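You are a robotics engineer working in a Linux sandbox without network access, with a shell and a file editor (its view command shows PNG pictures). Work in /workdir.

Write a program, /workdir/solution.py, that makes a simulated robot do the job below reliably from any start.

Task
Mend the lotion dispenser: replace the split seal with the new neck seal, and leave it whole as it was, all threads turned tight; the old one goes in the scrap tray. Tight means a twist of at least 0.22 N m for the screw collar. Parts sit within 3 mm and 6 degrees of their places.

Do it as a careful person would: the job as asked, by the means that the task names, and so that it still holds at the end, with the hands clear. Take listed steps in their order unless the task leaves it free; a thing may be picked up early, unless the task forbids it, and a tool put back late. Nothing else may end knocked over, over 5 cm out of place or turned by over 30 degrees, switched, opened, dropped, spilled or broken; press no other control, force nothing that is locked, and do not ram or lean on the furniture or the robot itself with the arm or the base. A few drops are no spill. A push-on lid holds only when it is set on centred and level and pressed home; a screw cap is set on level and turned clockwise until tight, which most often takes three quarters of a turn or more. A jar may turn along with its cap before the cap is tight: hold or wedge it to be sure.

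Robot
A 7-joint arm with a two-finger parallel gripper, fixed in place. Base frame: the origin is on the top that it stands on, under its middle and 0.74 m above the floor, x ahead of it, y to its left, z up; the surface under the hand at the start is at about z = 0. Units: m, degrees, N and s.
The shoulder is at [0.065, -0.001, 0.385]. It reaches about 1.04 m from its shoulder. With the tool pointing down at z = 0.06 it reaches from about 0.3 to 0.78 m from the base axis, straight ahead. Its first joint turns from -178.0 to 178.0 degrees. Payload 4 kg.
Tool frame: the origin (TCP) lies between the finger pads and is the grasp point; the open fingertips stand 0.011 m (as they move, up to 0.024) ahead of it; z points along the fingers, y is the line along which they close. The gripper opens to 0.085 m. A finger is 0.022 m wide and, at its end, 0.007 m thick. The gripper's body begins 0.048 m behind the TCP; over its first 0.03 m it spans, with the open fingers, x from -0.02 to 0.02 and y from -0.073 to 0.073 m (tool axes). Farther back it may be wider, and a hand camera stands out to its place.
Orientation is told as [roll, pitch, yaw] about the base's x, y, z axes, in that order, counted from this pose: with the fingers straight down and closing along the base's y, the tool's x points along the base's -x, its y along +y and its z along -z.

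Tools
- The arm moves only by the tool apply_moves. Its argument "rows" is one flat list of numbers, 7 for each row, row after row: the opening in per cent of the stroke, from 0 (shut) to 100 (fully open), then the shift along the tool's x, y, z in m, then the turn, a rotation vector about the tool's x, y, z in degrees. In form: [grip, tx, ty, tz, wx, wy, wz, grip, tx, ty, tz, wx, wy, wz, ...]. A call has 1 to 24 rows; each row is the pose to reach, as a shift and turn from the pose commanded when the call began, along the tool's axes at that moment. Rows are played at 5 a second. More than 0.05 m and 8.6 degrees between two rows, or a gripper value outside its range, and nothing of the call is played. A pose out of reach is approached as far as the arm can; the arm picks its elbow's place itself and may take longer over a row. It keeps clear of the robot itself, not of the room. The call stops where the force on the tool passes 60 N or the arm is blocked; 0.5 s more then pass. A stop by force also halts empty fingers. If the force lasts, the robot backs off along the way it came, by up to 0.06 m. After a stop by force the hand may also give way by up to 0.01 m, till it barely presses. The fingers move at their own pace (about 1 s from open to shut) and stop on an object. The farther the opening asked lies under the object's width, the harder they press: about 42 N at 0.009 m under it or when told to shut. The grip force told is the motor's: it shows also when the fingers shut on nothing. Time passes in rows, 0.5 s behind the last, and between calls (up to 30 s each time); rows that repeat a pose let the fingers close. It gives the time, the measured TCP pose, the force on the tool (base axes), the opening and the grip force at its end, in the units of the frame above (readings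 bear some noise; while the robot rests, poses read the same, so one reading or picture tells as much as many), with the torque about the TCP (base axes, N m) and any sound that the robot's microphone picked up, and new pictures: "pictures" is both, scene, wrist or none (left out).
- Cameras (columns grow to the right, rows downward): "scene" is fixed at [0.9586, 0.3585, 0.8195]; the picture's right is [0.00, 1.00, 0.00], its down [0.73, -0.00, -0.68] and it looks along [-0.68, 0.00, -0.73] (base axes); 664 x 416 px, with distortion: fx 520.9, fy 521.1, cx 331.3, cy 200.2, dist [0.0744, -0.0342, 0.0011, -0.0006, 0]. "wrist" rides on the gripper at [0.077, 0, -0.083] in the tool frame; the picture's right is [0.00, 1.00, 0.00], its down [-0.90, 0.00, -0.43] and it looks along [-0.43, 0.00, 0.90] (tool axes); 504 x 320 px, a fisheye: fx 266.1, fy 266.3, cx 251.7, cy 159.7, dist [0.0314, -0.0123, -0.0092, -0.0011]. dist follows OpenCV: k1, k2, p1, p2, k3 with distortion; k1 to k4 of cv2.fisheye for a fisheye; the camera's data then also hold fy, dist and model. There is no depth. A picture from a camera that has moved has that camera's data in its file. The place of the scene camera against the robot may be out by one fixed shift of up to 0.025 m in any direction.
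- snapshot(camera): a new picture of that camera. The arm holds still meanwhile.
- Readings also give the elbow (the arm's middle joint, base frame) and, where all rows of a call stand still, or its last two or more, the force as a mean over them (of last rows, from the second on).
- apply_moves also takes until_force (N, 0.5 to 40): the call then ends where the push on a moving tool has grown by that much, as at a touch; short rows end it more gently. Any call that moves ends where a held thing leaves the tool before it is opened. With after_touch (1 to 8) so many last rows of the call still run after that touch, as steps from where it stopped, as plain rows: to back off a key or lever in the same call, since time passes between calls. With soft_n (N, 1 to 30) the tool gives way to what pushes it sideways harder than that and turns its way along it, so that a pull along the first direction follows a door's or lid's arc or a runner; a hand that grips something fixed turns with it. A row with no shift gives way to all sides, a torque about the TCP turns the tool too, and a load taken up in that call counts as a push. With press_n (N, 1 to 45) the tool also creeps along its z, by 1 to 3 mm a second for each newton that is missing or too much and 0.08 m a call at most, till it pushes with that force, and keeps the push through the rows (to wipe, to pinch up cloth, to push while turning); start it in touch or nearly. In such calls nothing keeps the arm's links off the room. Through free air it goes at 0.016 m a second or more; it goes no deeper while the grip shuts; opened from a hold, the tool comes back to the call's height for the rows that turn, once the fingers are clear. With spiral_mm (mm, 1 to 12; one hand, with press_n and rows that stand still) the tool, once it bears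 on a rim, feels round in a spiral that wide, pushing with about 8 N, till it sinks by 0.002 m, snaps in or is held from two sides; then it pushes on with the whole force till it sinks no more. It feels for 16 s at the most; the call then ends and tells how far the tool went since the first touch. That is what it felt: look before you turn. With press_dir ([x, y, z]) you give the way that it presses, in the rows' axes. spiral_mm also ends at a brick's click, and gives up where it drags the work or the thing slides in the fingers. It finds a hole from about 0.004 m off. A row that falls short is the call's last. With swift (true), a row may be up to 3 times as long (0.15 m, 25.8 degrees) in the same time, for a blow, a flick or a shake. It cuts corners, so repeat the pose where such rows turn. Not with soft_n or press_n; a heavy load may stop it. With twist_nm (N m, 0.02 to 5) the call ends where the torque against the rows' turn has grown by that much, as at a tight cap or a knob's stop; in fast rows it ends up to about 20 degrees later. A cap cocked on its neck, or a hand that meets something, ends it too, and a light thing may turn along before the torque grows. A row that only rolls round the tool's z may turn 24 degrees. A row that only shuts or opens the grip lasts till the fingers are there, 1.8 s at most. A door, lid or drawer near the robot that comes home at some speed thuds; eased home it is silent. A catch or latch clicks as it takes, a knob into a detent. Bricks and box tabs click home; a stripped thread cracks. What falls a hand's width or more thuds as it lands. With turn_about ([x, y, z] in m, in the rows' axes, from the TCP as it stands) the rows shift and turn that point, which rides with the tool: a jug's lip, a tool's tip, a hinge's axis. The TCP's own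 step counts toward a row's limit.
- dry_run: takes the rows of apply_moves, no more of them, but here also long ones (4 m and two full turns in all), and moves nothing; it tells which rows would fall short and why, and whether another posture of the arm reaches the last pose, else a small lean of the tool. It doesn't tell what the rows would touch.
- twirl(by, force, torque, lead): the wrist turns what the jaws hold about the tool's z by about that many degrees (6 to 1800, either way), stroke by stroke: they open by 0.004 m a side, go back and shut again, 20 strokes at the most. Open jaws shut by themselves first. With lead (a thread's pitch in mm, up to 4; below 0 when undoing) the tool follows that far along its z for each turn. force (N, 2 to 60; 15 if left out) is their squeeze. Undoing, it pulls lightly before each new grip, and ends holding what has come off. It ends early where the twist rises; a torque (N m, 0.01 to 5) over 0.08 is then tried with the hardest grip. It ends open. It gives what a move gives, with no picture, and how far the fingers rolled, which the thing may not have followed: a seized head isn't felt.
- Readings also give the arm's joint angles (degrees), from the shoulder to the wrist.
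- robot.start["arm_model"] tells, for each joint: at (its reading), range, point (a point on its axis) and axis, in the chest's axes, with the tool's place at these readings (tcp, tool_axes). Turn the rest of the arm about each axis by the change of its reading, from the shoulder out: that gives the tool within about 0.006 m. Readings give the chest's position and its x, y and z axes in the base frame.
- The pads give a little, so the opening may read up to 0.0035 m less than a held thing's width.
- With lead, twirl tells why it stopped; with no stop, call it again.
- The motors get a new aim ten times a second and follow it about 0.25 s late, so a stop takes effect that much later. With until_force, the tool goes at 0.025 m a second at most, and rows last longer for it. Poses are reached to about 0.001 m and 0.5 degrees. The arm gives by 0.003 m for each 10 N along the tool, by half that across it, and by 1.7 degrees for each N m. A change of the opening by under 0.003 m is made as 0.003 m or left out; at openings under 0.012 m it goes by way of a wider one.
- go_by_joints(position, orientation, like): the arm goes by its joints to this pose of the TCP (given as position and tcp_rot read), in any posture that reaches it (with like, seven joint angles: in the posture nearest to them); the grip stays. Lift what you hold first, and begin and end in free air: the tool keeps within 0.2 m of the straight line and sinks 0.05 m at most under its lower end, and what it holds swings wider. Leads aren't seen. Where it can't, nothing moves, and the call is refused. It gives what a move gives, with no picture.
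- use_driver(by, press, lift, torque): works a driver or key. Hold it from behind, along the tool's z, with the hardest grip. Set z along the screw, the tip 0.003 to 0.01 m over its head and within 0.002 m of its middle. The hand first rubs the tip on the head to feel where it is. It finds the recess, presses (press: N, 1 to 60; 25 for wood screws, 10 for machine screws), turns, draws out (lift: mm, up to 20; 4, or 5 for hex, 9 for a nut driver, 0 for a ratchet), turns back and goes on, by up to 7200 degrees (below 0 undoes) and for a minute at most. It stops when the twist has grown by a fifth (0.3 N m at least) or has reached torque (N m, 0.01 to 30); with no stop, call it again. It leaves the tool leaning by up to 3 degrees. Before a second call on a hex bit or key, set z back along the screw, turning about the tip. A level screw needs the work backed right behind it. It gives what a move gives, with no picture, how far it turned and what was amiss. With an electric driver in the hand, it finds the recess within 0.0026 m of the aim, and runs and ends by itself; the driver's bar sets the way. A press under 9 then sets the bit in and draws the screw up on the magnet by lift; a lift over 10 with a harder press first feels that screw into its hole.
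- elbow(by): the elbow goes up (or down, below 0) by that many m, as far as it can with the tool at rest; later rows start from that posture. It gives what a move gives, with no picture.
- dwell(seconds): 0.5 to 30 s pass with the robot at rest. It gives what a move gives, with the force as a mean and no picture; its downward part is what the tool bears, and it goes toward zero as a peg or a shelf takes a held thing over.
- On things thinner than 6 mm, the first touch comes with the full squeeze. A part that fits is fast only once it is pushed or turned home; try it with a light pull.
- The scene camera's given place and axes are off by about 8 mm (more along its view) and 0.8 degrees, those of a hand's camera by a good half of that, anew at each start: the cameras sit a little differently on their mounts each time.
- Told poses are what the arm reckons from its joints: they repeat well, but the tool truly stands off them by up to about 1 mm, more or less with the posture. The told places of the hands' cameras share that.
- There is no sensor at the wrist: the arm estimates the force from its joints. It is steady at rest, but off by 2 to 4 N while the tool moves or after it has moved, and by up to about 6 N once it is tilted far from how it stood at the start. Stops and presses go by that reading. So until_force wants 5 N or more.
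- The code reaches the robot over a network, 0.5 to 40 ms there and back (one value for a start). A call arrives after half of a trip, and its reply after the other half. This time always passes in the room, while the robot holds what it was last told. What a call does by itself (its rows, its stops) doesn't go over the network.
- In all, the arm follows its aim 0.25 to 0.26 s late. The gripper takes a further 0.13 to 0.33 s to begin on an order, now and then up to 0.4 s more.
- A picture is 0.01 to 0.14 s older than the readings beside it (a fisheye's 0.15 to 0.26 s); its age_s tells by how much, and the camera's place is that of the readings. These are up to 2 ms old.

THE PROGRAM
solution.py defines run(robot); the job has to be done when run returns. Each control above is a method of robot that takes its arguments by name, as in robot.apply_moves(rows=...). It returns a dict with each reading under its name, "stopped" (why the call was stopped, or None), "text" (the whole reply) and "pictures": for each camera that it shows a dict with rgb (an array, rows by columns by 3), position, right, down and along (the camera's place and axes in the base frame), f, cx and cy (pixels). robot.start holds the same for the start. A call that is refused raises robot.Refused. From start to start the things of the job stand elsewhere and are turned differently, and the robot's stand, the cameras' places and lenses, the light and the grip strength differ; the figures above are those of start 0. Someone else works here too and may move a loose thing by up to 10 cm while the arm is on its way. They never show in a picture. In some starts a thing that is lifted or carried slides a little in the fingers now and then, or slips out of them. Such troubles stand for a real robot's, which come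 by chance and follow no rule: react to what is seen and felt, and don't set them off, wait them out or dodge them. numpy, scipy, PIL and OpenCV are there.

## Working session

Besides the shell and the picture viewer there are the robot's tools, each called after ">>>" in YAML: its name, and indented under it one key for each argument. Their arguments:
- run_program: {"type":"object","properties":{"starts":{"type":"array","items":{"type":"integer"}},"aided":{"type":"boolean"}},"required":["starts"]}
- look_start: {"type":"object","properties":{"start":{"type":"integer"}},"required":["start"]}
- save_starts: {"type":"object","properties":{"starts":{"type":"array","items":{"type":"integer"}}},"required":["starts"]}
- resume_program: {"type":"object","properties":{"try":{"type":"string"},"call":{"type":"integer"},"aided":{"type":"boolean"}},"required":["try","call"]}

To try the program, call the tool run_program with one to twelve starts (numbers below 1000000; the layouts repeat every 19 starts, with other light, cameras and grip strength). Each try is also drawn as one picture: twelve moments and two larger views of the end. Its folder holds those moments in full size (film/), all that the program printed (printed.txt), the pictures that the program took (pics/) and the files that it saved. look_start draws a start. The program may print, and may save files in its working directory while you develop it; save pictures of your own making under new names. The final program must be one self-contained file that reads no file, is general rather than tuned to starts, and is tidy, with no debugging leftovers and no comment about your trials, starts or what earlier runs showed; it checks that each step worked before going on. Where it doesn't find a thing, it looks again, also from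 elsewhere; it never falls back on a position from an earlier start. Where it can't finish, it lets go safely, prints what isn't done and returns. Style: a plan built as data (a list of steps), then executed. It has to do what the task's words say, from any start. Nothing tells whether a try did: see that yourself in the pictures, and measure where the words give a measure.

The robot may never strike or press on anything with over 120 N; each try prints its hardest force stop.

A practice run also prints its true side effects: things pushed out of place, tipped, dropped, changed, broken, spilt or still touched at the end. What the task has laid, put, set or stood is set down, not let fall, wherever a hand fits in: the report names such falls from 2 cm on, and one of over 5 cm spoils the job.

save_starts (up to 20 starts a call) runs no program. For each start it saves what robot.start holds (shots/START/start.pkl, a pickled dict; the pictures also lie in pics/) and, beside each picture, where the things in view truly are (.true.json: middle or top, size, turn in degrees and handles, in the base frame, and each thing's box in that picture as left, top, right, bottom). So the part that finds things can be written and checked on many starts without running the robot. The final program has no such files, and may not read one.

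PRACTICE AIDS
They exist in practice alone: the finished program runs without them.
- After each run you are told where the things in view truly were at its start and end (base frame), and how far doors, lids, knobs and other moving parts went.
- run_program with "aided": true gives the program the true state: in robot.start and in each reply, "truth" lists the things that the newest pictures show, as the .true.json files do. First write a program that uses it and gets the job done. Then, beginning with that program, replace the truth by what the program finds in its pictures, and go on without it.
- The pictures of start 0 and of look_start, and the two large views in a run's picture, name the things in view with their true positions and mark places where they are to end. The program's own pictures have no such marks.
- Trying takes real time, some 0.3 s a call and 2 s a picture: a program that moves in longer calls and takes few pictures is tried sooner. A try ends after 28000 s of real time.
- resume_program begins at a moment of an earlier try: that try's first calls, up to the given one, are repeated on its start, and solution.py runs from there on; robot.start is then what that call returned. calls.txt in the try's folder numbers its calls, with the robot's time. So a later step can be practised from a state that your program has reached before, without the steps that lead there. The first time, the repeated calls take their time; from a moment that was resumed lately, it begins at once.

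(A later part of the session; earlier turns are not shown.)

```bash
cd /workdir && cat src/d_job.py
```

```text
# ---------------------------------------------------------------- the job

# Heights at which the parts sit on the bottle, and how far above that they are clear of it.
SEATS = {'old seal': 0.127, 'new seal': 0.127, 'pump': 0.143, 'collar': 0.121, 'head': 0.178}
CLEAR = {'old seal': 0.025, 'new seal': 0.025, 'pump': 0.11, 'collar': 0.075, 'head': 0.026}
ON_RIM = {'pump': 0.0025, 'collar': 0.0025, 'head': 0.0112}  # a part that bears higher than this has missed its way in
THREAD_START, STAND_TOP, HIGH = 0.1275, 0.102, 0.37
TIGHTENING_TORQUE = 0.55
ASKEW = (0, 15, -15, 25, -25)  # in a tight spot the closing fingers may turn a part square by so much
TIPPINGS = [0 * X, 180 * X, 180 * Y] + [angle * axis for axis in (X, Y, UP) for angle in (-45, -20, 20, 45)]
TWISTS = (-20, -15, -10, -5, 5, 10, 15, 20)  # turns of the head that are tried, since a fit does not find them by itself
LIKELY, SURE = 0.5, 0.62  # scores from which a fit may be the thing, and is taken for it without more ado


def on_table(slack, yaw=0):
    return slack, slack, 0, 0, 0, yaw


def loose(name, pose, slack, turn_slack):
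    return Body(name, pose, (slack,) * 3 + (turn_slack,) * 3, pivot=SKINS[name].mean(0))


class Job:
    def __init__(self, robot):
        self.robot, self.arm, self.room = robot, Arm(robot), Room()
        self.handle = PARTS['head']  # the handle that the fingers last went for
        self.held = None  # the part in the hand
        self.hold = self.first_hold = None  # the hand's pose in that part's frame, now and when it was taken
        self.spout_turn = 0.0  # the spout's first direction, against the bottle's
        self.last_seen = None  # where to begin looking for a part that is lost
        self.held_width = None  # how wide it is between the fingers
        self.refusals = 0  # how often the held part has not gone to its goal

    # ------------------------------------------------------------ looking

    def look(self):
        view = self.arm.look()
        if not self.held:
            self.room.note_table(view)
        return view

    def others(self, name):
        """The things that may hide this one."""
        return self.room.bodies(name) + ([Body(self.held, self.arm.hand * self.hold.inverse())] if self.held else [])

    def refit(self, name, views, slack, pose=None):
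        """Fits a thing near where it is thought to be; gives its pose and score."""
        body = Body(name, pose or self.room.poses[name], slack, pivot=UP * (PARTS[name].middle if name in PARTS else 0))
        body, score = best_fit([body], views, self.others(name))
        return body.pose, score

    def look_at(self, point, height, facing=0):
        """Looks at a point from about a height above it. Gives None where the hand cannot get a view."""
        points, obstacles = hand_points(self.arm.opening), self.room.obstacles()
        across = cross(unit((point - SHOULDER) * [1, 1, 0]), UP)
        for above in np.arange(height, max(height, 0.3) + 0.01, 0.03):
            for lean in (0, 15, -15, 30, -30, 45):
                hand = overhead(point, point[2] + above, bearing(point) + facing).turned(turn(across * lean), point)
                if clear_posture(hand, obstacles.bench) and min(obstacles.gap(hand, points)) > 0.015:
                    with suppress(OutOfReach):
                        self.travel(hand)
                        return self.look()
                    return None
        return None

    def looks_at(self, point, height, facings):
        return [view for view in (self.look_at(point, height, facing) for facing in facings) if view]

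    def sweep(self, around):
        """Sets of views from high up, near a point first and then from all round the bottle."""
        bottle = self.room.poses['bottle'].p
        aside = (around - bottle) * [1, 1, 0]
        spots = [bottle + unit(aside) * min(np.linalg.norm(aside), 0.18)]
        spots += [bottle + 0.18 * turn(UP * (bearing(bottle) + angle)) @ X for angle in (-90, 0, 90, 180)]
        spots += [bottle + 0.3 * turn(UP * (bearing(bottle) + angle)) @ X for angle in (-60, -120, 120, 60)]
        for spot in spots:
            views = self.looks_at(spot, HIGH - 0.04, (-90, 0, 90))
            if views:
                yield views

    def dispenser_places(self):
        """Places to try for the dispenser: from the scene camera first, then from looking round with the hand's."""
        arm, start = self.arm, self.arm.hand.p
        view = View(self.robot.start['pictures']['scene'], arm.cameras['scene'])
        view.learn_grey()
        yield from candidates('dispenser', [view], 1.3)[:2]
        for angle, facing in product((0, -30), (0, -90, 90)):
            spot = turn(UP * angle) @ start
            with suppress(Trouble):
                arm.settle(overhead(spot, HIGH + 0.06, bearing(spot) + facing))
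            yield from candidates('dispenser', [arm.look()], 1.2)[:1]
            yield from candidates('dispenser', [arm.look('scene')], 1.6)[:1]

    def survey(self):
        """Finds the dispenser and the things around it, and learns how the hand's camera sits."""
        arm = self.arm
        for place in self.dispenser_places():
            with suppress(OutOfReach):
                arm.rise(max(HIGH - arm.aim.p[2], 0), 0.035)
                arm.settle(overhead(place, HIGH, bearing(place)))
                view = arm.look()
                view.learn_grey()
                near = [p for p in candidates('dispenser', [view], 1.2) if np.linalg.norm(p - place) < 0.12]
                if near and self.calibrate(near[0], view):
                    return
        raise Lost('the dispenser is not to be seen')

    def calibrate(self, place, view):
        """Looks at the dispenser from several sides and fits it and the camera's mount together."""
        arm, room, views = self.arm, self.room, [view]
        view.camera.mount = Pose()
        collar = Body('collar', upright(place, SEATS['collar']), on_table(15))
        fit([collar], views, (6, 4, 3, 2))
        heads = [Body('head', upright(collar.pose.p, SEATS['head'], yaw), on_table(3, 10)) for yaw in range(0, 360, 15)]
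        head, score = best_fit(heads, views, [Body('collar', collar.pose)], (3, 2, 1))
        if score < LIKELY:
            return False
        bodies = [collar, Body('head', head.pose, on_table(15, 10))]
        for facing, height in ((-90, 0.31), (90, 0.31), (90, 0.24), (-90, 0.24), (0, 0.24)):
            arm.move(overhead(collar.pose.p, height, bearing(place) + facing))
            views.append(arm.look())
            fit(bodies, views, (7, 5, 3, 2), calibrate=True)
        for spot in candidates('stand', views, 2.0)[:1]:
            bodies.append(Body('stand', upright(spot), on_table(8)))
        fit(bodies, views, (3, 2, 1.5, 1, 0.8, 0.8, 0.8), calibrate=True)
        if min(match(body, views, bodies) for body in bodies[:2]) < SURE:
            return False
        room.poses = {body.name: body.pose for body in bodies}
        for name in ('old seal', 'pump', 'neck', 'nest', 'bottle'):
            room.poses[name] = upright(collar.pose.p, SEATS.get(name, 0), room.poses['head'].yaw)
        for name in ('bottle', 'nest'):
            room.poses[name], _ = self.refit(name, views, on_table(0.3, 8))
        room.bench = arm.bench = room.poses['nest']
        self.spout_turn = wrap(room.poses['head'].yaw - room.poses['bottle'].yaw)
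        for view in views:
            room.note_table(view)
        for name in ('stand', 'tray', 'new seal'):
            if name not in room.poses:
                self.find(name, views)
        return True

    def spot(self, name, views):
        """Looks for an upright thing on the table in these views."""
        for place in candidates(name, views, 1.0):
            guesses = [Body(name, upright(place, 0, yaw), on_table(8, 15 * (name == 'tray')))
                       for yaw in (range(0, 180, 30) if name == 'tray' else [0])]
            body, score = best_fit(guesses, views, self.others(name))
            if score > LIKELY:
                self.room.poses[name] = body.pose
                return True
        return False

    def find(self, name, views):
        """Finds an upright thing, looking from other places too if need be."""
        around = self.room.poses.get(name, self.room.poses['bottle']).p
        if not (self.spot(name, views) or any(self.spot(name, more) for more in self.sweep(around))):
            raise Lost(f'the {name} is not to be seen')

    def lose(self, name):
        """Stops trusting what is known of a part's pose."""
        if name in self.room.poses:
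            self.last_seen = self.room.poses.pop(name).p

    def search(self, name):
        """Finds a part that has been moved or has fallen, in whatever way it lies. Goes low only once it is seen."""
        self.arm.jaws(STROKE)
        rejected = []
        for views in self.sweep(self.last_seen):
            for score, seen, poses in self.suspects(name, views)[:3]:
                if not any(np.linalg.norm(seen.p - other.p) < 0.015 and not unlike(name, seen, other) for other in rejected):
                    if self.inspect(name, seen, poses, views):
                        return
                    rejected.append(seen)
        raise Lost(f'the {name} is not to be seen')

    def suspects(self, name, views):
        """What may be a lost part in views from afar, the likeliest first: its score, its pose and other guesses."""
        groups = [[loose(name, pose, 6, 8) for pose in poses] for poses in self.room.sightings(name, views)]
        groups += [[Body(name, pose, (1, 1, 1, 1, 1, 8)) for pose in poses] for poses in self.fallen_back(name)]
        found = []
        for guesses in groups:
            body, score = best_fit(guesses, views, self.others(name), (4, 3, 2, 1.5, 1))
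            if name == 'pump' and score > LIKELY - 0.2:
                slid = [loose(name, body.pose.shifted(by * MM * body.pose.axis), 3, 4) for by in (-8, -4, 0, 4, 8)]
                body, score = best_fit(slid, views, self.others(name), (2, 1.5, 1))
            if score > LIKELY:
                found.append((score, body.pose, [guess.start for guess in guesses]))
        return sorted(found, key=first, reverse=True)

    def fallen_back(self, name):
        """Groups of poses that a part has if it is back on the bottle or in the stand."""
        poses = self.room.poses
        yaws = range(0, 360, 20 if name == 'head' else 360)
        seats = [[upright(poses['neck'].p, SEATS[name] + high, yaw) for high in (0, 0.008) for yaw in yaws]]
        return seats + [[upright(poses['stand'].p, STAND_TOP)]] * (name == 'pump')

    def inspect(self, name, seen, poses, far):
        """Looks closely from three sides at a part seen from afar, and takes the pose that is borne out best, if any is."""
        room, point, others = self.room, middle(name, seen), self.others(name)
        room.poses[name] = seen
        try:
            views = self.looks_at(point, 0.1, (-100, 0, 100))
        finally:
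            del room.poses[name]
        floor = lowest(name, poses[0])

        def fitted(start):
            body = loose(name, start.shifted(UP * max(floor - lowest(name, start), 0)), 8, 15)
            fit([body, *others], views + far, (6, 4, 3, 2, 1.5, 1, 0.8))
            above = (lowest(name, body.pose) - floor) / MM
            outline = match(body, views, others) - 0.25 * ramp(-above, 1, 6) - 0.08 * ramp(above, 1.5, 6)
            return outline + match(body, views, others, Trace.detail), outline, body.pose

        best = max(map(fitted, [seen, *poses, *(pose.shifted(point - middle(name, pose)) for pose in poses)]), key=first)
        for _ in range(5):
            merit, score, pose = best
            if 0.1 < score < 0.8:
                tipped = [pose.turned(turn(pose.R @ by), middle(name, pose)) for by in TIPPINGS]
                best = max(best, *map(fitted, tipped), key=first)
            if best[0] < merit + 0.02:
                break
        if best[1] > SURE:
            room.poses[name] = at_rest(name, best[2], floor)
        return name in room.poses

    def measure(self, name, view):
        """A part's pose near the known one: at the known height and tilt if the picture bears that out."""
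        known = self.room.poses[name]
        yaw = 8 * (name == 'head' or 10 < known.tilt < 170)
        guesses = [known.turned(turn(UP * twist), known.p) for twist in TWISTS] if name == 'head' else []
        level, score = max((self.refit(name, [view], on_table(4, yaw), pose) for pose in [known, *guesses]), key=second)
        free, free_score = self.refit(name, [view], (4, 4, 3, 4, 4, yaw), level)
        off = abs(free.p[2] - level.p[2]) > 0.003 or angle_between(free.axis, level.axis) > 5
        return (free, free_score) if off and free_score > score + 0.05 else (level, score)

    def locate(self, name, where=None):
        """Goes over a part and measures it, searching if it is not where it was. Gives the grip that takes it."""
        room = self.room
        for _ in range(5):
            searched = name not in room.poses
            if searched:
                self.search(name)
            before, grip = room.poses[name], self.choose_grip(name, where)
            if not self.approach(grip):
                continue
            pose, score = self.measure(name, self.look())
            if score < (LIKELY - 0.1 if searched else SURE):
                room.failed += [grip.hand] * searched
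                self.lose(name)
                continue
            room.poses[name] = pose
            grip = self.choose_grip(name, where, grip.hand)
            if np.linalg.norm(pose.p - before.p) < 0.01 and self.approach(grip):
                return grip
        raise Stuck(f'the {name} cannot be made out')

    def approach(self, grip):
        """Goes to where the way in to a grip begins; tells whether the arm got there."""
        self.handle = grip.handle
        self.arm.jaws(grip.handle.open)
        try:
            self.travel(grip.hand.shifted(-APPROACH * grip.hand.axis))
        except OutOfReach:
            self.room.failed.append(grip.hand)
            return False
        return True

    def check_hold(self):
        """Measures how the held part sits in the fingers now."""
        name, handle, arm = self.held, self.handle, self.arm
        view = self.look()
        if not arm.gripping:
            raise Trouble(f'the {name} is not in the fingers')
        if abs(arm.width - self.held_width) > 0.005:
            self.held_width, self.refusals = arm.width, 2
            raise Trouble(f'the {name} has turned over in the fingers')
        shape = 'held ' + name if 'held ' + name in SHAPES and handle is not SEAL_RIM else name
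        slack = 3, 0.6, 3, 0.8, 10, 10 * (name == 'head')

        def fitted(hold, x=0, z=0, tilt=0):
            body = Body(shape, arm.hand * hold.inverse(), slack, arm.hand.R, handle.frame.apply(handle.middle * UP))
            body.offset = np.array([x, 0, z, 0, tilt, 0], float)
< truncated lines 285-360 >
...ge(stop)), stop) for stop in stops]
            cost, hand, stop = min(plans, key=first)
            if hand:
                return stop, hand
        raise Stuck(f'the {name} cannot be set down as it is held')

    def hand_at(self, stop, further):
        return hand_for(self.held, self.handle, self.hold, stop, self.room.around(self.held, stop.pose), further)

    def left_at(self, stop, hand):
        """The pose in which the held part comes to rest when the hand lets it go at a stop."""
        pose = hand * self.hold.inverse()
        return upright(pose.p, stop.pose.p[2]) * Pose(R=pose.R) if stop.where == 'table' else stop.pose

    def on_thread(self, pose):
        off = pose.p - upright(self.room.poses['neck'].p, SEATS['collar']).p
        return np.linalg.norm(off[:2]) < 0.005 and abs(off[2]) < 0.01 and pose.tilt < 7

    def route(self, goal):
        """The corners of a way that goes up as far as is needed, across, and down. A held part is carried low."""
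        arm, points = self.arm, hand_points(self.arm.opening)
        if self.held:
            skin = self.hold.local(SKINS[self.held][::4])
            points = np.vstack([points, np.c_[skin, np.zeros(len(skin))]])
        obstacles, start = self.room.obstacles(), arm.aim
        at_ends = max(min(*obstacles.gap(start, points), *obstacles.gap(goal, points)) - 0.003, 0.001)

        def free(a, b, margin):
            return all(min(obstacles.gap(pose, points)) > margin for pose in arm.path(a, b, 0.02))

        least = max(min(start.p[2], 0.3), goal.p[2])
        for level in np.arange(least, max(least, HIGH) + 0.01, 0.02):
            up, down = (pose.shifted(UP * max(level - pose.p[2], 0)) for pose in (start, goal))
            if free(up, down, min(0.008, at_ends)):
                break
        if not self.held:
            return up, down, goal
        margin, across = np.clip(at_ends, 0.008, 0.015), [up] + arm.path(up, down, 0.02)
        joins = [i for i, pose in enumerate(across) if i == 0 or free(start, pose, margin)]
        leaves = [j for j, pose in enumerate(across) if pose is across[-1] or free(pose, goal, margin)]
        ways = [(across[i], across[j], goal) for i in joins for j in leaves if i <= j]
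        return min(ways, key=lambda way: sum(np.linalg.norm(b.p - a.p) for a, b in zip((start, *way), way)))

    def travel(self, goal):
        """Goes to a pose; where the arm gets cramped on the way, goes again in another posture."""
        with suppress(OutOfReach):
            for pose in self.route(goal):
                self.arm.move(pose)
            return
        wanted = clear_posture(goal, self.room.bench)
        self.change_posture(wanted.swivel if wanted and self.arm.fell_short else SWIVEL)
        for pose in self.route(goal):
            self.arm.move(pose)

    def change_posture(self, swivel):
        """Goes high over the bottle and untwists the arm there."""
        arm, bottle = self.arm, self.room.poses['bottle'].p
        hub = overhead(bottle, HIGH + 0.04, bearing(bottle))
        with suppress(OutOfReach):
            arm.follow(arm.aim.shifted(UP * max(hub.p[2] - arm.aim.p[2], 0)), 0.035)
        with suppress(OutOfReach):
            arm.follow(Pose(hub.p, swing(arm.aim.axis, -UP) @ arm.aim.R), 0.035)
        for _ in range(2):
            with suppress(OutOfReach):
                return arm.settle(hub, swivel)
            with suppress(OutOfReach):
                arm.lift_elbow()
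                arm.follow(hub, 0.035)

    # ------------------------------------------------------------ handling

    def reach_in(self, hand):
        if self.arm.feel(hand) > 0.003:
            self.room.failed.append(hand)
            raise Trouble('the fingers met something on the way in')

    def take(self, name, where):
        """Takes a part from wherever it is, pulling or unscrewing it off the bottle."""
        arm, grip = self.arm, self.locate(name, where)
        pose = grip.hand * grip.hold.inverse()
        self.reach_in(grip.hand)
        self.hold = self.first_hold = pose.inverse() * arm.hand
        if name == 'collar' and self.on_thread(pose):
            self.unscrew()
        arm.jaws(grip.handle.shut)
        arm.let_grip_steady()
        self.lose(name)
        if not arm.gripping or abs(arm.width - grip.handle.width) > 0.008:
            raise Trouble(f'the fingers have not got the {name} as they should')
        self.held, self.held_width, self.refusals = name, arm.width, 0
        arm.rise(0.016, 0.004)
        arm.rise(CLEAR[name] - 0.01 if pose.p[2] > 0.09 else 0.015)
        self.check_hold()

    def unscrew(self):
        for _ in range(2):
            self.arm.twirl(by=-900, force=40, lead=-3)
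            if 'come off' in self.arm.stopped:
                return
        raise Trouble('the collar does not come off')

    def put(self, where):
        """Carries the held part to its goal or to a stage on the way, lowers it by feel and lets go. Gives the stop."""
        arm, name = self.arm, self.held
        stop, hand = self.choose_stop(where)
        if stop.where == 'tray':
            self.check_tray(hand)
            stop, hand = self.choose_stop(where)
        clear = 0.035 if stop.where in ('table', 'tray') else CLEAR[name]
        for _ in range(3):
            self.travel(hand.shifted(UP * (clear + 0.005)))
            self.check_hold()
            before = hand
            _, hand = self.hand_at(stop, before.turn_to)
            if hand is None:
                raise Trouble(f'the {name} has slid too far in the fingers')
            if hand.turn_to(before) < 8:
                break
        arm.move(hand.shifted(UP * clear))
        arm.heard = ''
        high = self.lower(hand)
        if stop.where in ('bottle', 'stand') and high > ON_RIM.get(name, np.inf):
            high = self.feel_in(hand)
        if name == 'head' and stop.where == 'bottle':
            high = self.snap_on(hand)
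        if high > 0.006 and not (stop.where == 'table' and self.refusals > 2):
            arm.rise(clear - high, 0.008)
            self.room.blocked += [stop.pose.p] * (stop.where == 'table')
            raise Trouble(f'the {name} does not go down into its place')
        self.held, self.room.poses[name] = None, self.left_at(stop, hand)
        arm.jaws(self.handle.open)
        arm.back_off(APPROACH)
        return stop

    def check_tray(self, hand):
        self.travel(hand.shifted(UP * 0.15))
        view = self.look()
        pose, score = self.refit('tray', [view], on_table(8, 8))
        if score > LIKELY:
            self.room.poses['tray'] = pose
        else:
            self.find('tray', [view])

    def lower(self, hand):
        """Lowers the held part until it bears; gives how far it is still above its place."""
        if self.arm.feel(hand.shifted(0.012 * UP), 6) < 0.002:
            self.arm.feel(hand.shifted(-0.001 * UP), 6, 0.002)
        return self.arm.hand.p[2] - hand.p[2]

    def feel_in(self, hand):
        """Feels round for the opening while the held part bears on a rim."""
        arm = self.arm
        arm.play([arm.aim] * 3, press_n=9, spiral_mm=3, press_dir=(arm.aim.R.T @ -UP).tolist())
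        return arm.hand.p[2] - hand.p[2]

    def snap_on(self, hand):
        """Pushes the held head straight down until it snaps onto its stem."""
        arm = self.arm
        for _ in range(10):
            if 'snap' in arm.heard or arm.hand.p[2] < hand.p[2] - 0.003 or arm.reply['contact_force'][2] > 30:
                break
            arm.play([arm.aim.shifted(-0.002 * UP)] * 2)
        high = arm.hand.p[2] - hand.p[2]
        arm.move(arm.hand.shifted(0.0005 * UP))
        return high

    def press(self, name, opening, top, force):
        """Presses a part home with the fingertips."""
        arm, pose = self.arm, self.room.poses[name]
        hand = overhead(pose.p, top + fingertip(opening), bearing(pose.p))
        arm.move(hand.shifted(0.03 * UP))
        arm.jaws(opening)
        arm.feel(hand.shifted(-0.012 * UP), force, 0.002)
        arm.move(hand.shifted(0.04 * UP), 0.02)
        arm.jaws(PARTS[name].open)

    def check_place(self, name, where):
        """Sees that a part that was let go stands in its place."""
        place = self.room.poses[name]
        if where == 'bottle' and name == 'new seal':
            self.press(name, 0.030, SEATS[name] + 0.016, 12)
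        elif where == 'bottle' and name == 'head':
            self.press(name, 0.0, SEATS[name] + 0.022, 25)
        pose, score = self.measure(name, self.look())
        if score < SURE:
            self.lose(name)
            self.search(name)
            pose = self.room.poses[name]
        self.room.poses[name] = pose
        if where == 'tray':
            if self.room.in_tray(middle(name, pose)) and middle(name, pose)[2] < 0.02:
                return
            raise Trouble(f'the {name} is not in the tray')
        off = pose.p - place.p
        if np.linalg.norm(off[:2]) > (0.03 if where == 'table' else 0.004):
            raise Trouble(f'the {name} is not where it was put')
        if angle_between(pose.axis, place.axis) > 5 or abs(off[2]) > 0.003:
            raise Trouble(f'the {name} does not sit level in its place')
        if name == 'head' and where == 'bottle' and abs(wrap(pose.yaw - place.yaw)) > 3.5:
            raise Trouble('the spout points another way than before')

    def recover(self, name, trouble):
        """After trouble: lets things come to rest, and frees the hand unless it still has the part."""
        arm = self.arm
        if isinstance(trouble, Blocked):
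            self.room.bumps.append(arm.hand.apply(hand_points(arm.opening)[:, :3]))
        arm.wait(3)
        if self.held and arm.gripping:
            self.refusals += 1
            return
        self.held, self.last_seen = None, arm.hand.p
        self.lose(name)
        arm.jaws(max(arm.opening, self.handle.open))
        with suppress(OutOfReach):
            arm.follow(arm.aim.shifted(-APPROACH * arm.aim.axis), 0.02)

    def keep_at(self, name, attempt):
        """Repeats an attempt with a part until it tells that it is done, recovering from trouble in between."""
        stuck = 0
        for _ in range(14):
            try:
                if attempt():
                    return
            except Trouble as trouble:
                stuck += isinstance(trouble, Stuck)
                if isinstance(trouble, Lost) or stuck > 2:
                    raise
                print(f'  {name}: {trouble}')
                self.recover(name, trouble)
        raise Trouble(f'the {name} keeps giving trouble')

    # ------------------------------------------------------------ steps

    def bring(self, name, where):
        self.keep_at(name, lambda: self.try_to_bring(name, where))

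    def try_to_bring(self, name, where):
        """Brings a part to its goal, or one stage nearer to it if it lies the wrong way up."""
        if not self.held:
            self.take(name, where)
        stop = self.put(where if self.refusals < 2 else None)
        if stop.where != where or where == 'table' and stop.pose.tilt > 1:
            self.lose(name)
            return False
        self.check_place(name, where)
        return True

    def look_at_neck(self):
        for facing in (0, 70, -70):
            pose, score = self.refit('neck', self.looks_at(self.room.poses['neck'].p + 0.133 * UP, 0.07, [facing]), on_table(3))
            if score > LIKELY - 0.1:
                self.room.poses['neck'] = pose
                return
        raise Trouble('the open neck cannot be made out')

    def tighten(self):
        self.keep_at('collar', self.try_to_tighten)

    def try_to_tighten(self):
        """Turns the collar till it is tight and sees that it has gone all the way down. One that is cocked is set on anew."""
        arm, room = self.arm, self.room
        grip = self.locate('collar')
        if not self.on_thread(room.poses['collar']):
            self.bring('collar', 'bottle')
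            return False
        self.reach_in(grip.hand)
        arm.twirl(by=1000, force=25, torque=TIGHTENING_TORQUE, lead=3)
        tight = 'torque asked for' in arm.stopped
        arm.opening = arm.width
        arm.jaws(PARTS['collar'].open)
        arm.rise(0.075)
        axis = room.poses['collar'].p
        views = self.looks_at(upright(axis, 0.14).p, 0.085, (-60, 60))
        pose, score = self.refit('collar', views, (3, 3, 4, 3, 3, 0), upright(axis, SEATS['collar'] + 0.003))
        down = score > LIKELY and pose.p[2] < SEATS['collar'] + 0.0025 and pose.tilt < 4
        room.poses['collar'] = pose
        if tight and not down:
            print('  collar: it has jammed before it was down')
            self.bring('collar', 'bottle')
        return tight and down

    def look_at_stem(self):
        """Measures the stem and the bottle anew, since the bottle has some play in its nest."""
        poses = self.room.poses
        views = self.looks_at(upright(poses['collar'].p, 0.14).p, 0.085, (60, -60))
        poses['collar'], _ = self.refit('collar', views, on_table(3), upright(poses['collar'].p, SEATS['collar']))
        poses['bottle'], _ = self.refit('bottle', views, on_table(0.3, 3), upright(poses['collar'].p, 0, poses['bottle'].yaw))
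        poses['pump'], _ = self.refit('pump', views, on_table(0.7), upright(poses['collar'].p, SEATS['pump']))

    def stand_clear(self):
        """Sets down what is still held, and lifts the hand away."""
        arm = self.arm
        for _ in range(3):
            if self.held and arm.gripping:
                with suppress(Trouble):
                    self.put(None)
        if self.held and arm.gripping:
            arm.feel(arm.aim.shifted(-arm.aim.p[2] * UP), 6)
        arm.jaws(max(arm.opening, 0.07))
        arm.follow(arm.aim.shifted(UP * max(HIGH - 0.04 - arm.aim.p[2], 0)), 0.035)


PLAN = [
    ('find the things', Job.survey, ()),
    ('pull the head off', Job.bring, ('head', 'table')),
    ('unscrew the collar', Job.bring, ('collar', 'table')),
    ('lift the pump into its stand', Job.bring, ('pump', 'stand')),
    ('put the split seal in the scrap tray', Job.bring, ('old seal', 'tray')),
    ('look at the open neck', Job.look_at_neck, ()),
    ('fit the new seal', Job.bring, ('new seal', 'bottle')),
    ('put the pump back', Job.bring, ('pump', 'bottle')),
    ('set the collar on', Job.bring, ('collar', 'bottle')),
    ('turn the collar tight', Job.tighten, ()),
    ('look at the stem', Job.look_at_stem, ()),
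    ('press the head on', Job.bring, ('head', 'bottle')),
]


def run(robot):
    job = Job(robot)
    for index, (label, step, arguments) in enumerate(PLAN):
        try:
            step(job, *arguments)
        except Exception as trouble:
            print(f'Stopped: {trouble}. Not done: ' + '; '.join(entry[0] for entry in PLAN[index:]) + '.')
            break
    else:
        print('The dispenser is mended.')
    with suppress(Trouble):
        job.stand_clear()
```

>>> run_program:
  starts: [318,319,320,321,322,323,324,325,326,327,328,329]

```text
start 318: the program ran to its end; ended at 493 s after 264 calls; force stops 0; side effects: none; picture: runs/036_start318/film.png
truly, at the start (base frame, m): neck seal middle [0.574, -0.027, 0.008], turned -119.0 degrees; lotion pump middle [0.45, 0.06, 0.12], turned 0.0 degrees; screw collar middle [0.45, 0.06, 0.135], turned 0.0 degrees; pump head middle [0.47, 0.06, 0.189], turned 0.0 degrees; scrap top [0.683, 0.094, 0.004], turned 163.0 degrees; bulk lotion bottle middle [0.45, 0.06, 0.069], turned 0.0 degrees
truly, at the end (base frame, m): lotion pump middle [0.45, 0.06, 0.119], turned -3.0 degrees; screw collar middle [0.45, 0.06, 0.135], turned 114.0 degrees; pump head middle [0.47, 0.06, 0.189], turned -2.0 degrees; split seal middle [0.686, 0.097, 0.012], turned 44.0 degrees; scrap top [0.683, 0.094, 0.004], turned 163.0 degrees; bulk lotion bottle middle [0.45, 0.06, 0.069], turned -2.0 degrees; scrap tray middle [0.683, 0.094, 0.011], turned 163.0 degrees
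The dispenser is mended.

start 319: the program ran to its end; ended at 513 s after 284 calls; force stops 0; side effects: none; picture: runs/036_start319/film.png
truly, at the start (base frame, m): neck seal middle [0.625, -0.01, 0.008], turned -2.0 degrees; lotion pump middle [0.45, 0.01, 0.12], turned 0.0 degrees; screw collar middle [0.45, 0.01, 0.135], turned 0.0 degrees; pump head middle [0.47, 0.01, 0.189], turned 0.0 degrees; scrap top [0.652, -0.134, 0.004], turned 18.0 degrees; bulk lotion bottle middle [0.45, 0.01, 0.069], turned 0.0 degrees; dispenser leaflet middle [0.732, 0.268, 0.133], turned -10.0 degrees
truly, at the end (base frame, m): lotion pump middle [0.45, 0.009, 0.119], turned -3.0 degrees; screw collar middle [0.45, 0.01, 0.135], turned 129.0 degrees; pump head middle [0.47, 0.009, 0.189], turned -2.0 degrees; split seal middle [0.654, -0.137, 0.012], turned -60.0 degrees; scrap top [0.652, -0.134, 0.004], turned 18.0 degrees; bulk lotion bottle middle [0.45, 0.01, 0.069], turned -2.0 degrees; scrap tray middle [0.652, -0.134, 0.011], turned 18.0 degrees
The dispenser is mended.

start 320: the program ran to its end; ended at 503 s after 270 calls; force stops 0; side effects: none; picture: runs/036_start320/film.png
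truly, at the start (base frame, m): neck seal middle [0.548, 0.047, 0.008], turned -24.0 degrees; lotion pump middle [0.4, 0.11, 0.12], turned 0.0 degrees; screw collar middle [0.4, 0.11, 0.135], turned 0.0 degrees; pump head middle [0.42, 0.11, 0.189], turned 0.0 degrees; scrap top [0.591, -0.074, 0.004], turned 63.0 degrees; bulk lotion bottle middle [0.4, 0.11, 0.069], turned 0.0 degrees; dispenser leaflet middle [0.599, 0.34, 0.133], turned 7.0 degrees
truly, at the end (base frame, m): lotion pump middle [0.4, 0.109, 0.119], turned -2.0 degrees; screw collar middle [0.4, 0.11, 0.135], turned 130.0 degrees; pump head middle [0.419, 0.108, 0.189], turned -1.0 degrees; split seal middle [0.593, -0.074, 0.012], turned -25.0 degrees; scrap top [0.591, -0.074, 0.004], turned 64.0 degrees; bulk lotion bottle middle [0.4, 0.11, 0.069], turned -1.0 degrees; dispenser leaflet middle [0.599, 0.34, 0.133], turned 7.0 degrees; scrap tray middle [0.591, -0.074, 0.011], turned 64.0 degrees
The dispenser is mended.

start 321: the program ran to its end; ended at 475 s after 268 calls; force stops 0; side effects: none; picture: runs/036_start321/film.png
truly, at the start (base frame, m): neck seal middle [0.36, 0.509, 0.008], turned -130.0 degrees; lotion pump middle [0.311, 0.396, 0.12], turned 45.0 degrees; screw collar middle [0.311, 0.396, 0.135], turned 45.0 degrees; pump head middle [0.325, 0.41, 0.189], turned 45.0 degrees; scrap top [0.498, 0.551, 0.004], turned -41.0 degrees; bulk lotion bottle middle [0.311, 0.396, 0.069], turned 45.0 degrees
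truly, at the end (base frame, m): lotion pump middle [0.312, 0.395, 0.119], turned 45.0 degrees; screw collar middle [0.312, 0.396, 0.135], turned 173.0 degrees; pump head middle [0.326, 0.409, 0.189], turned 45.0 degrees; split seal middle [0.499, 0.553, 0.012], turned 40.0 degrees; scrap top [0.498, 0.551, 0.004], turned -41.0 degrees; bulk lotion bottle middle [0.312, 0.396, 0.069], turned 45.0 degrees; scrap tray middle [0.498, 0.551, 0.011], turned -41.0 degrees; dispenser leaflet middle [0.374, 0.752, 0.133], turned 39.0 degrees
The dispenser is mended.

start 322: the program ran to its end; ended at 476 s after 268 calls; force stops 0; side effects: none; picture: runs/036_start322/film.png
truly, at the start (base frame, m): neck seal middle [0.689, 0.256, 0.008], turned 52.0 degrees; lotion pump middle [0.55, 0.21, 0.12], turned 0.0 degrees; screw collar middle [0.55, 0.21, 0.135], turned 0.0 degrees; pump head middle [0.57, 0.21, 0.189], turned 0.0 degrees; scrap top [0.759, 0.129, 0.004], turned 56.0 degrees
truly, at the end (base frame, m): lotion pump middle [0.55, 0.209, 0.119], turned -2.0 degrees; screw collar middle [0.55, 0.209, 0.135], turned 130.0 degrees; pump head middle [0.57, 0.209, 0.189], turned 0.0 degrees; split seal middle [0.762, 0.13, 0.012], turned -27.0 degrees; scrap top [0.759, 0.129, 0.004], turned 56.0 degrees; bulk lotion bottle middle [0.55, 0.209, 0.069], turned 0.0 degrees; scrap tray middle [0.759, 0.129, 0.011], turned 56.0 degrees; dispenser leaflet middle [0.864, 0.421, 0.133], turned -5.0 degrees
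The dispenser is mended.

start 323: the program ran to its end; ended at 557 s after 302 calls; force stops 0; side effects: none; picture: runs/036_start323/film.png
truly, at the start (base frame, m): neck seal middle [0.49, 0.397, 0.008], turned -154.0 degrees; lotion pump middle [0.311, 0.325, 0.12], turned 45.0 degrees; screw collar middle [0.311, 0.325, 0.135], turned 45.0 degrees; pump head middle [0.325, 0.339, 0.189], turned 45.0 degrees; scrap top [0.538, 0.505, 0.004], turned 62.0 degrees; bulk lotion bottle middle [0.311, 0.325, 0.069], turned 45.0 degrees
truly, at the end (base frame, m): lotion pump middle [0.311, 0.325, 0.119], turned 45.0 degrees; screw collar middle [0.312, 0.325, 0.135], turned 169.0 degrees; pump head middle [0.325, 0.339, 0.189], turned 45.0 degrees; split seal middle [0.539, 0.505, 0.012], turned 9.0 degrees; scrap top [0.538, 0.505, 0.004], turned 62.0 degrees; bulk lotion bottle middle [0.312, 0.325, 0.069], turned 45.0 degrees; dispenser leaflet middle [0.29, 0.618, 0.133], turned 39.0 degrees; scrap tray middle [0.538, 0.505, 0.011], turned 62.0 degrees
  head: the head is not in the fingers
The dispenser is mended.

start 324: the program ran to its end; ended at 482 s after 267 calls; force stops 0; side effects: none; picture: runs/036_start324/film.png
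truly, at the start (base frame, m): neck seal middle [0.588, 0.044, 0.008], turned 134.0 degrees; lotion pump middle [0.5, 0.16, 0.12], turned 0.0 degrees; screw collar middle [0.5, 0.16, 0.135], turned 0.0 degrees; pump head middle [0.52, 0.16, 0.189], turned 0.0 degrees; scrap top [0.749, 0.117, 0.004], turned 9.0 degrees
truly, at the end (base frame, m): lotion pump middle [0.5, 0.159, 0.119], turned -1.0 degrees; screw collar middle [0.5, 0.16, 0.135], turned 127.0 degrees; pump head middle [0.52, 0.159, 0.189], turned -1.0 degrees; split seal middle [0.751, 0.118, 0.012], turned -10.0 degrees; scrap top [0.749, 0.117, 0.004], turned 9.0 degrees; bulk lotion bottle middle [0.5, 0.16, 0.069], turned -1.0 degrees; scrap tray middle [0.749, 0.117, 0.011], turned 9.0 degrees; dispenser leaflet middle [0.729, 0.42, 0.133], turned 13.0 degrees
The dispenser is mended.

start 325: the program ran to its end; ended at 482 s after 270 calls; force stops 0; side effects: none; picture: runs/036_start325/film.png
truly, at the start (base frame, m): neck seal middle [0.523, 0.449, 0.008], turned 7.0 degrees; lotion pump middle [0.382, 0.396, 0.12], turned 45.0 degrees; screw collar middle [0.382, 0.396, 0.135], turned 45.0 degrees; pump head middle [0.396, 0.41, 0.189], turned 45.0 degrees; scrap top [0.534, 0.631, 0.004], turned 34.0 degrees
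truly, at the end (base frame, m): lotion pump middle [0.382, 0.396, 0.119], turned 45.0 degrees; screw collar middle [0.382, 0.396, 0.135], turned 172.0 degrees; pump head middle [0.396, 0.41, 0.189], turned 45.0 degrees; split seal middle [0.534, 0.632, 0.012], turned 47.0 degrees; scrap top [0.534, 0.631, 0.004], turned 34.0 degrees; bulk lotion bottle middle [0.382, 0.396, 0.069], turned 45.0 degrees; dispenser leaflet middle [0.305, 0.739, 0.133], turned 41.0 degrees; scrap tray middle [0.534, 0.631, 0.011], turned 34.0 degrees
The dispenser is mended.

start 326: the program ran to its end; ended at 652 s after 362 calls; force stops 0; side effects: none; picture: runs/036_start326/film.png
truly, at the start (base frame, m): neck seal middle [0.5, 0.387, 0.008], turned -167.0 degrees; lotion pump middle [0.311, 0.396, 0.12], turned 45.0 degrees; screw collar middle [0.311, 0.396, 0.135], turned 45.0 degrees; pump head middle [0.325, 0.41, 0.189], turned 45.0 degrees; scrap top [0.407, 0.55, 0.004], turned 60.0 degrees; bulk lotion bottle middle [0.311, 0.396, 0.069], turned 45.0 degrees
truly, at the end (base frame, m): lotion pump middle [0.312, 0.395, 0.119], turned 46.0 degrees; screw collar middle [0.312, 0.395, 0.135], turned 172.0 degrees; pump head middle [0.326, 0.409, 0.189], turned 45.0 degrees; split seal middle [0.407, 0.551, 0.012], turned 106.0 degrees; scrap top [0.407, 0.55, 0.004], turned 60.0 degrees; bulk lotion bottle middle [0.312, 0.395, 0.069], turned 45.0 degrees; scrap tray middle [0.407, 0.55, 0.011], turned 60.0 degrees
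  head: the spout points another way than before
The dispenser is mended.

start 327: the program ran to its end; ended at 485 s after 270 calls; force stops 0; side effects: none; picture: runs/036_start327/film.png
truly, at the start (base frame, m): neck seal middle [0.511, -0.112, 0.008], turned 65.0 degrees; lotion pump middle [0.45, 0.11, 0.12], turned 0.0 degrees; screw collar middle [0.45, 0.11, 0.135], turned 0.0 degrees; pump head middle [0.47, 0.11, 0.189], turned 0.0 degrees; scrap top [0.715, 0.195, 0.004], turned 30.0 degrees; bulk lotion bottle middle [0.45, 0.11, 0.069], turned 0.0 degrees
truly, at the end (base frame, m): lotion pump middle [0.45, 0.11, 0.119], turned 0.0 degrees; screw collar middle [0.45, 0.109, 0.135], turned 130.0 degrees; pump head middle [0.469, 0.109, 0.189], turned 0.0 degrees; split seal middle [0.716, 0.197, 0.012], turned 18.0 degrees; scrap top [0.715, 0.196, 0.004], turned 30.0 degrees; bulk lotion bottle middle [0.45, 0.109, 0.069], turned 0.0 degrees; scrap tray middle [0.715, 0.196, 0.011], turned 30.0 degrees
The dispenser is mended.

start 328: the program ran to its end; ended at 603 s after 338 calls; force stops 0; side effects: none; picture: runs/036_start328/film.png
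truly, at the start (base frame, m): neck seal middle [0.329, 0.662, 0.008], turned 50.0 degrees; lotion pump middle [0.24, 0.467, 0.12], turned 45.0 degrees; screw collar middle [0.24, 0.467, 0.135], turned 45.0 degrees; pump head middle [0.254, 0.481, 0.189], turned 45.0 degrees; scrap top [0.494, 0.578, 0.004], turned 42.0 degrees; bulk lotion bottle middle [0.24, 0.467, 0.069], turned 45.0 degrees
truly, at the end (base frame, m): lotion pump middle [0.24, 0.466, 0.119], turned 46.0 degrees; screw collar middle [0.241, 0.466, 0.135], turned 163.0 degrees; pump head middle [0.255, 0.48, 0.189], turned 44.0 degrees; split seal middle [0.492, 0.571, 0.012], turned 30.0 degrees; scrap top [0.492, 0.57, 0.004], turned 42.0 degrees; bulk lotion bottle middle [0.241, 0.466, 0.069], turned 45.0 degrees; scrap tray middle [0.492, 0.57, 0.011], turned 42.0 degrees; dispenser leaflet middle [0.202, 0.821, 0.133], turned 49.0 degrees
  new seal: it has slipped out of the fingers
The dispenser is mended.

start 329: the program ran to its end; ended at 511 s after 267 calls; force stops 0; side effects: none; picture: runs/036_start329/film.png
truly, at the start (base frame, m): neck seal middle [0.577, -0.072, 0.008], turned 110.0 degrees; lotion pump middle [0.45, 0.01, 0.12], turned 0.0 degrees; screw collar middle [0.45, 0.01, 0.135], turned 0.0 degrees; pump head middle [0.47, 0.01, 0.189], turned 0.0 degrees; scrap top [0.677, -0.061, 0.004], turned 98.0 degrees
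truly, at the end (base frame, m): lotion pump middle [0.451, 0.01, 0.119], turned 2.0 degrees; screw collar middle [0.451, 0.01, 0.135], turned 133.0 degrees; pump head middle [0.47, 0.01, 0.189], turned 0.0 degrees; split seal middle [0.678, -0.061, 0.012], turned -7.0 degrees; scrap top [0.677, -0.061, 0.004], turned 98.0 degrees; bulk lotion bottle middle [0.451, 0.01, 0.069], turned 1.0 degrees; scrap tray middle [0.677, -0.061, 0.011], turned 98.0 degrees; dispenser leaflet middle [0.716, 0.263, 0.133], turned -4.0 degrees
The dispenser is mended.
```

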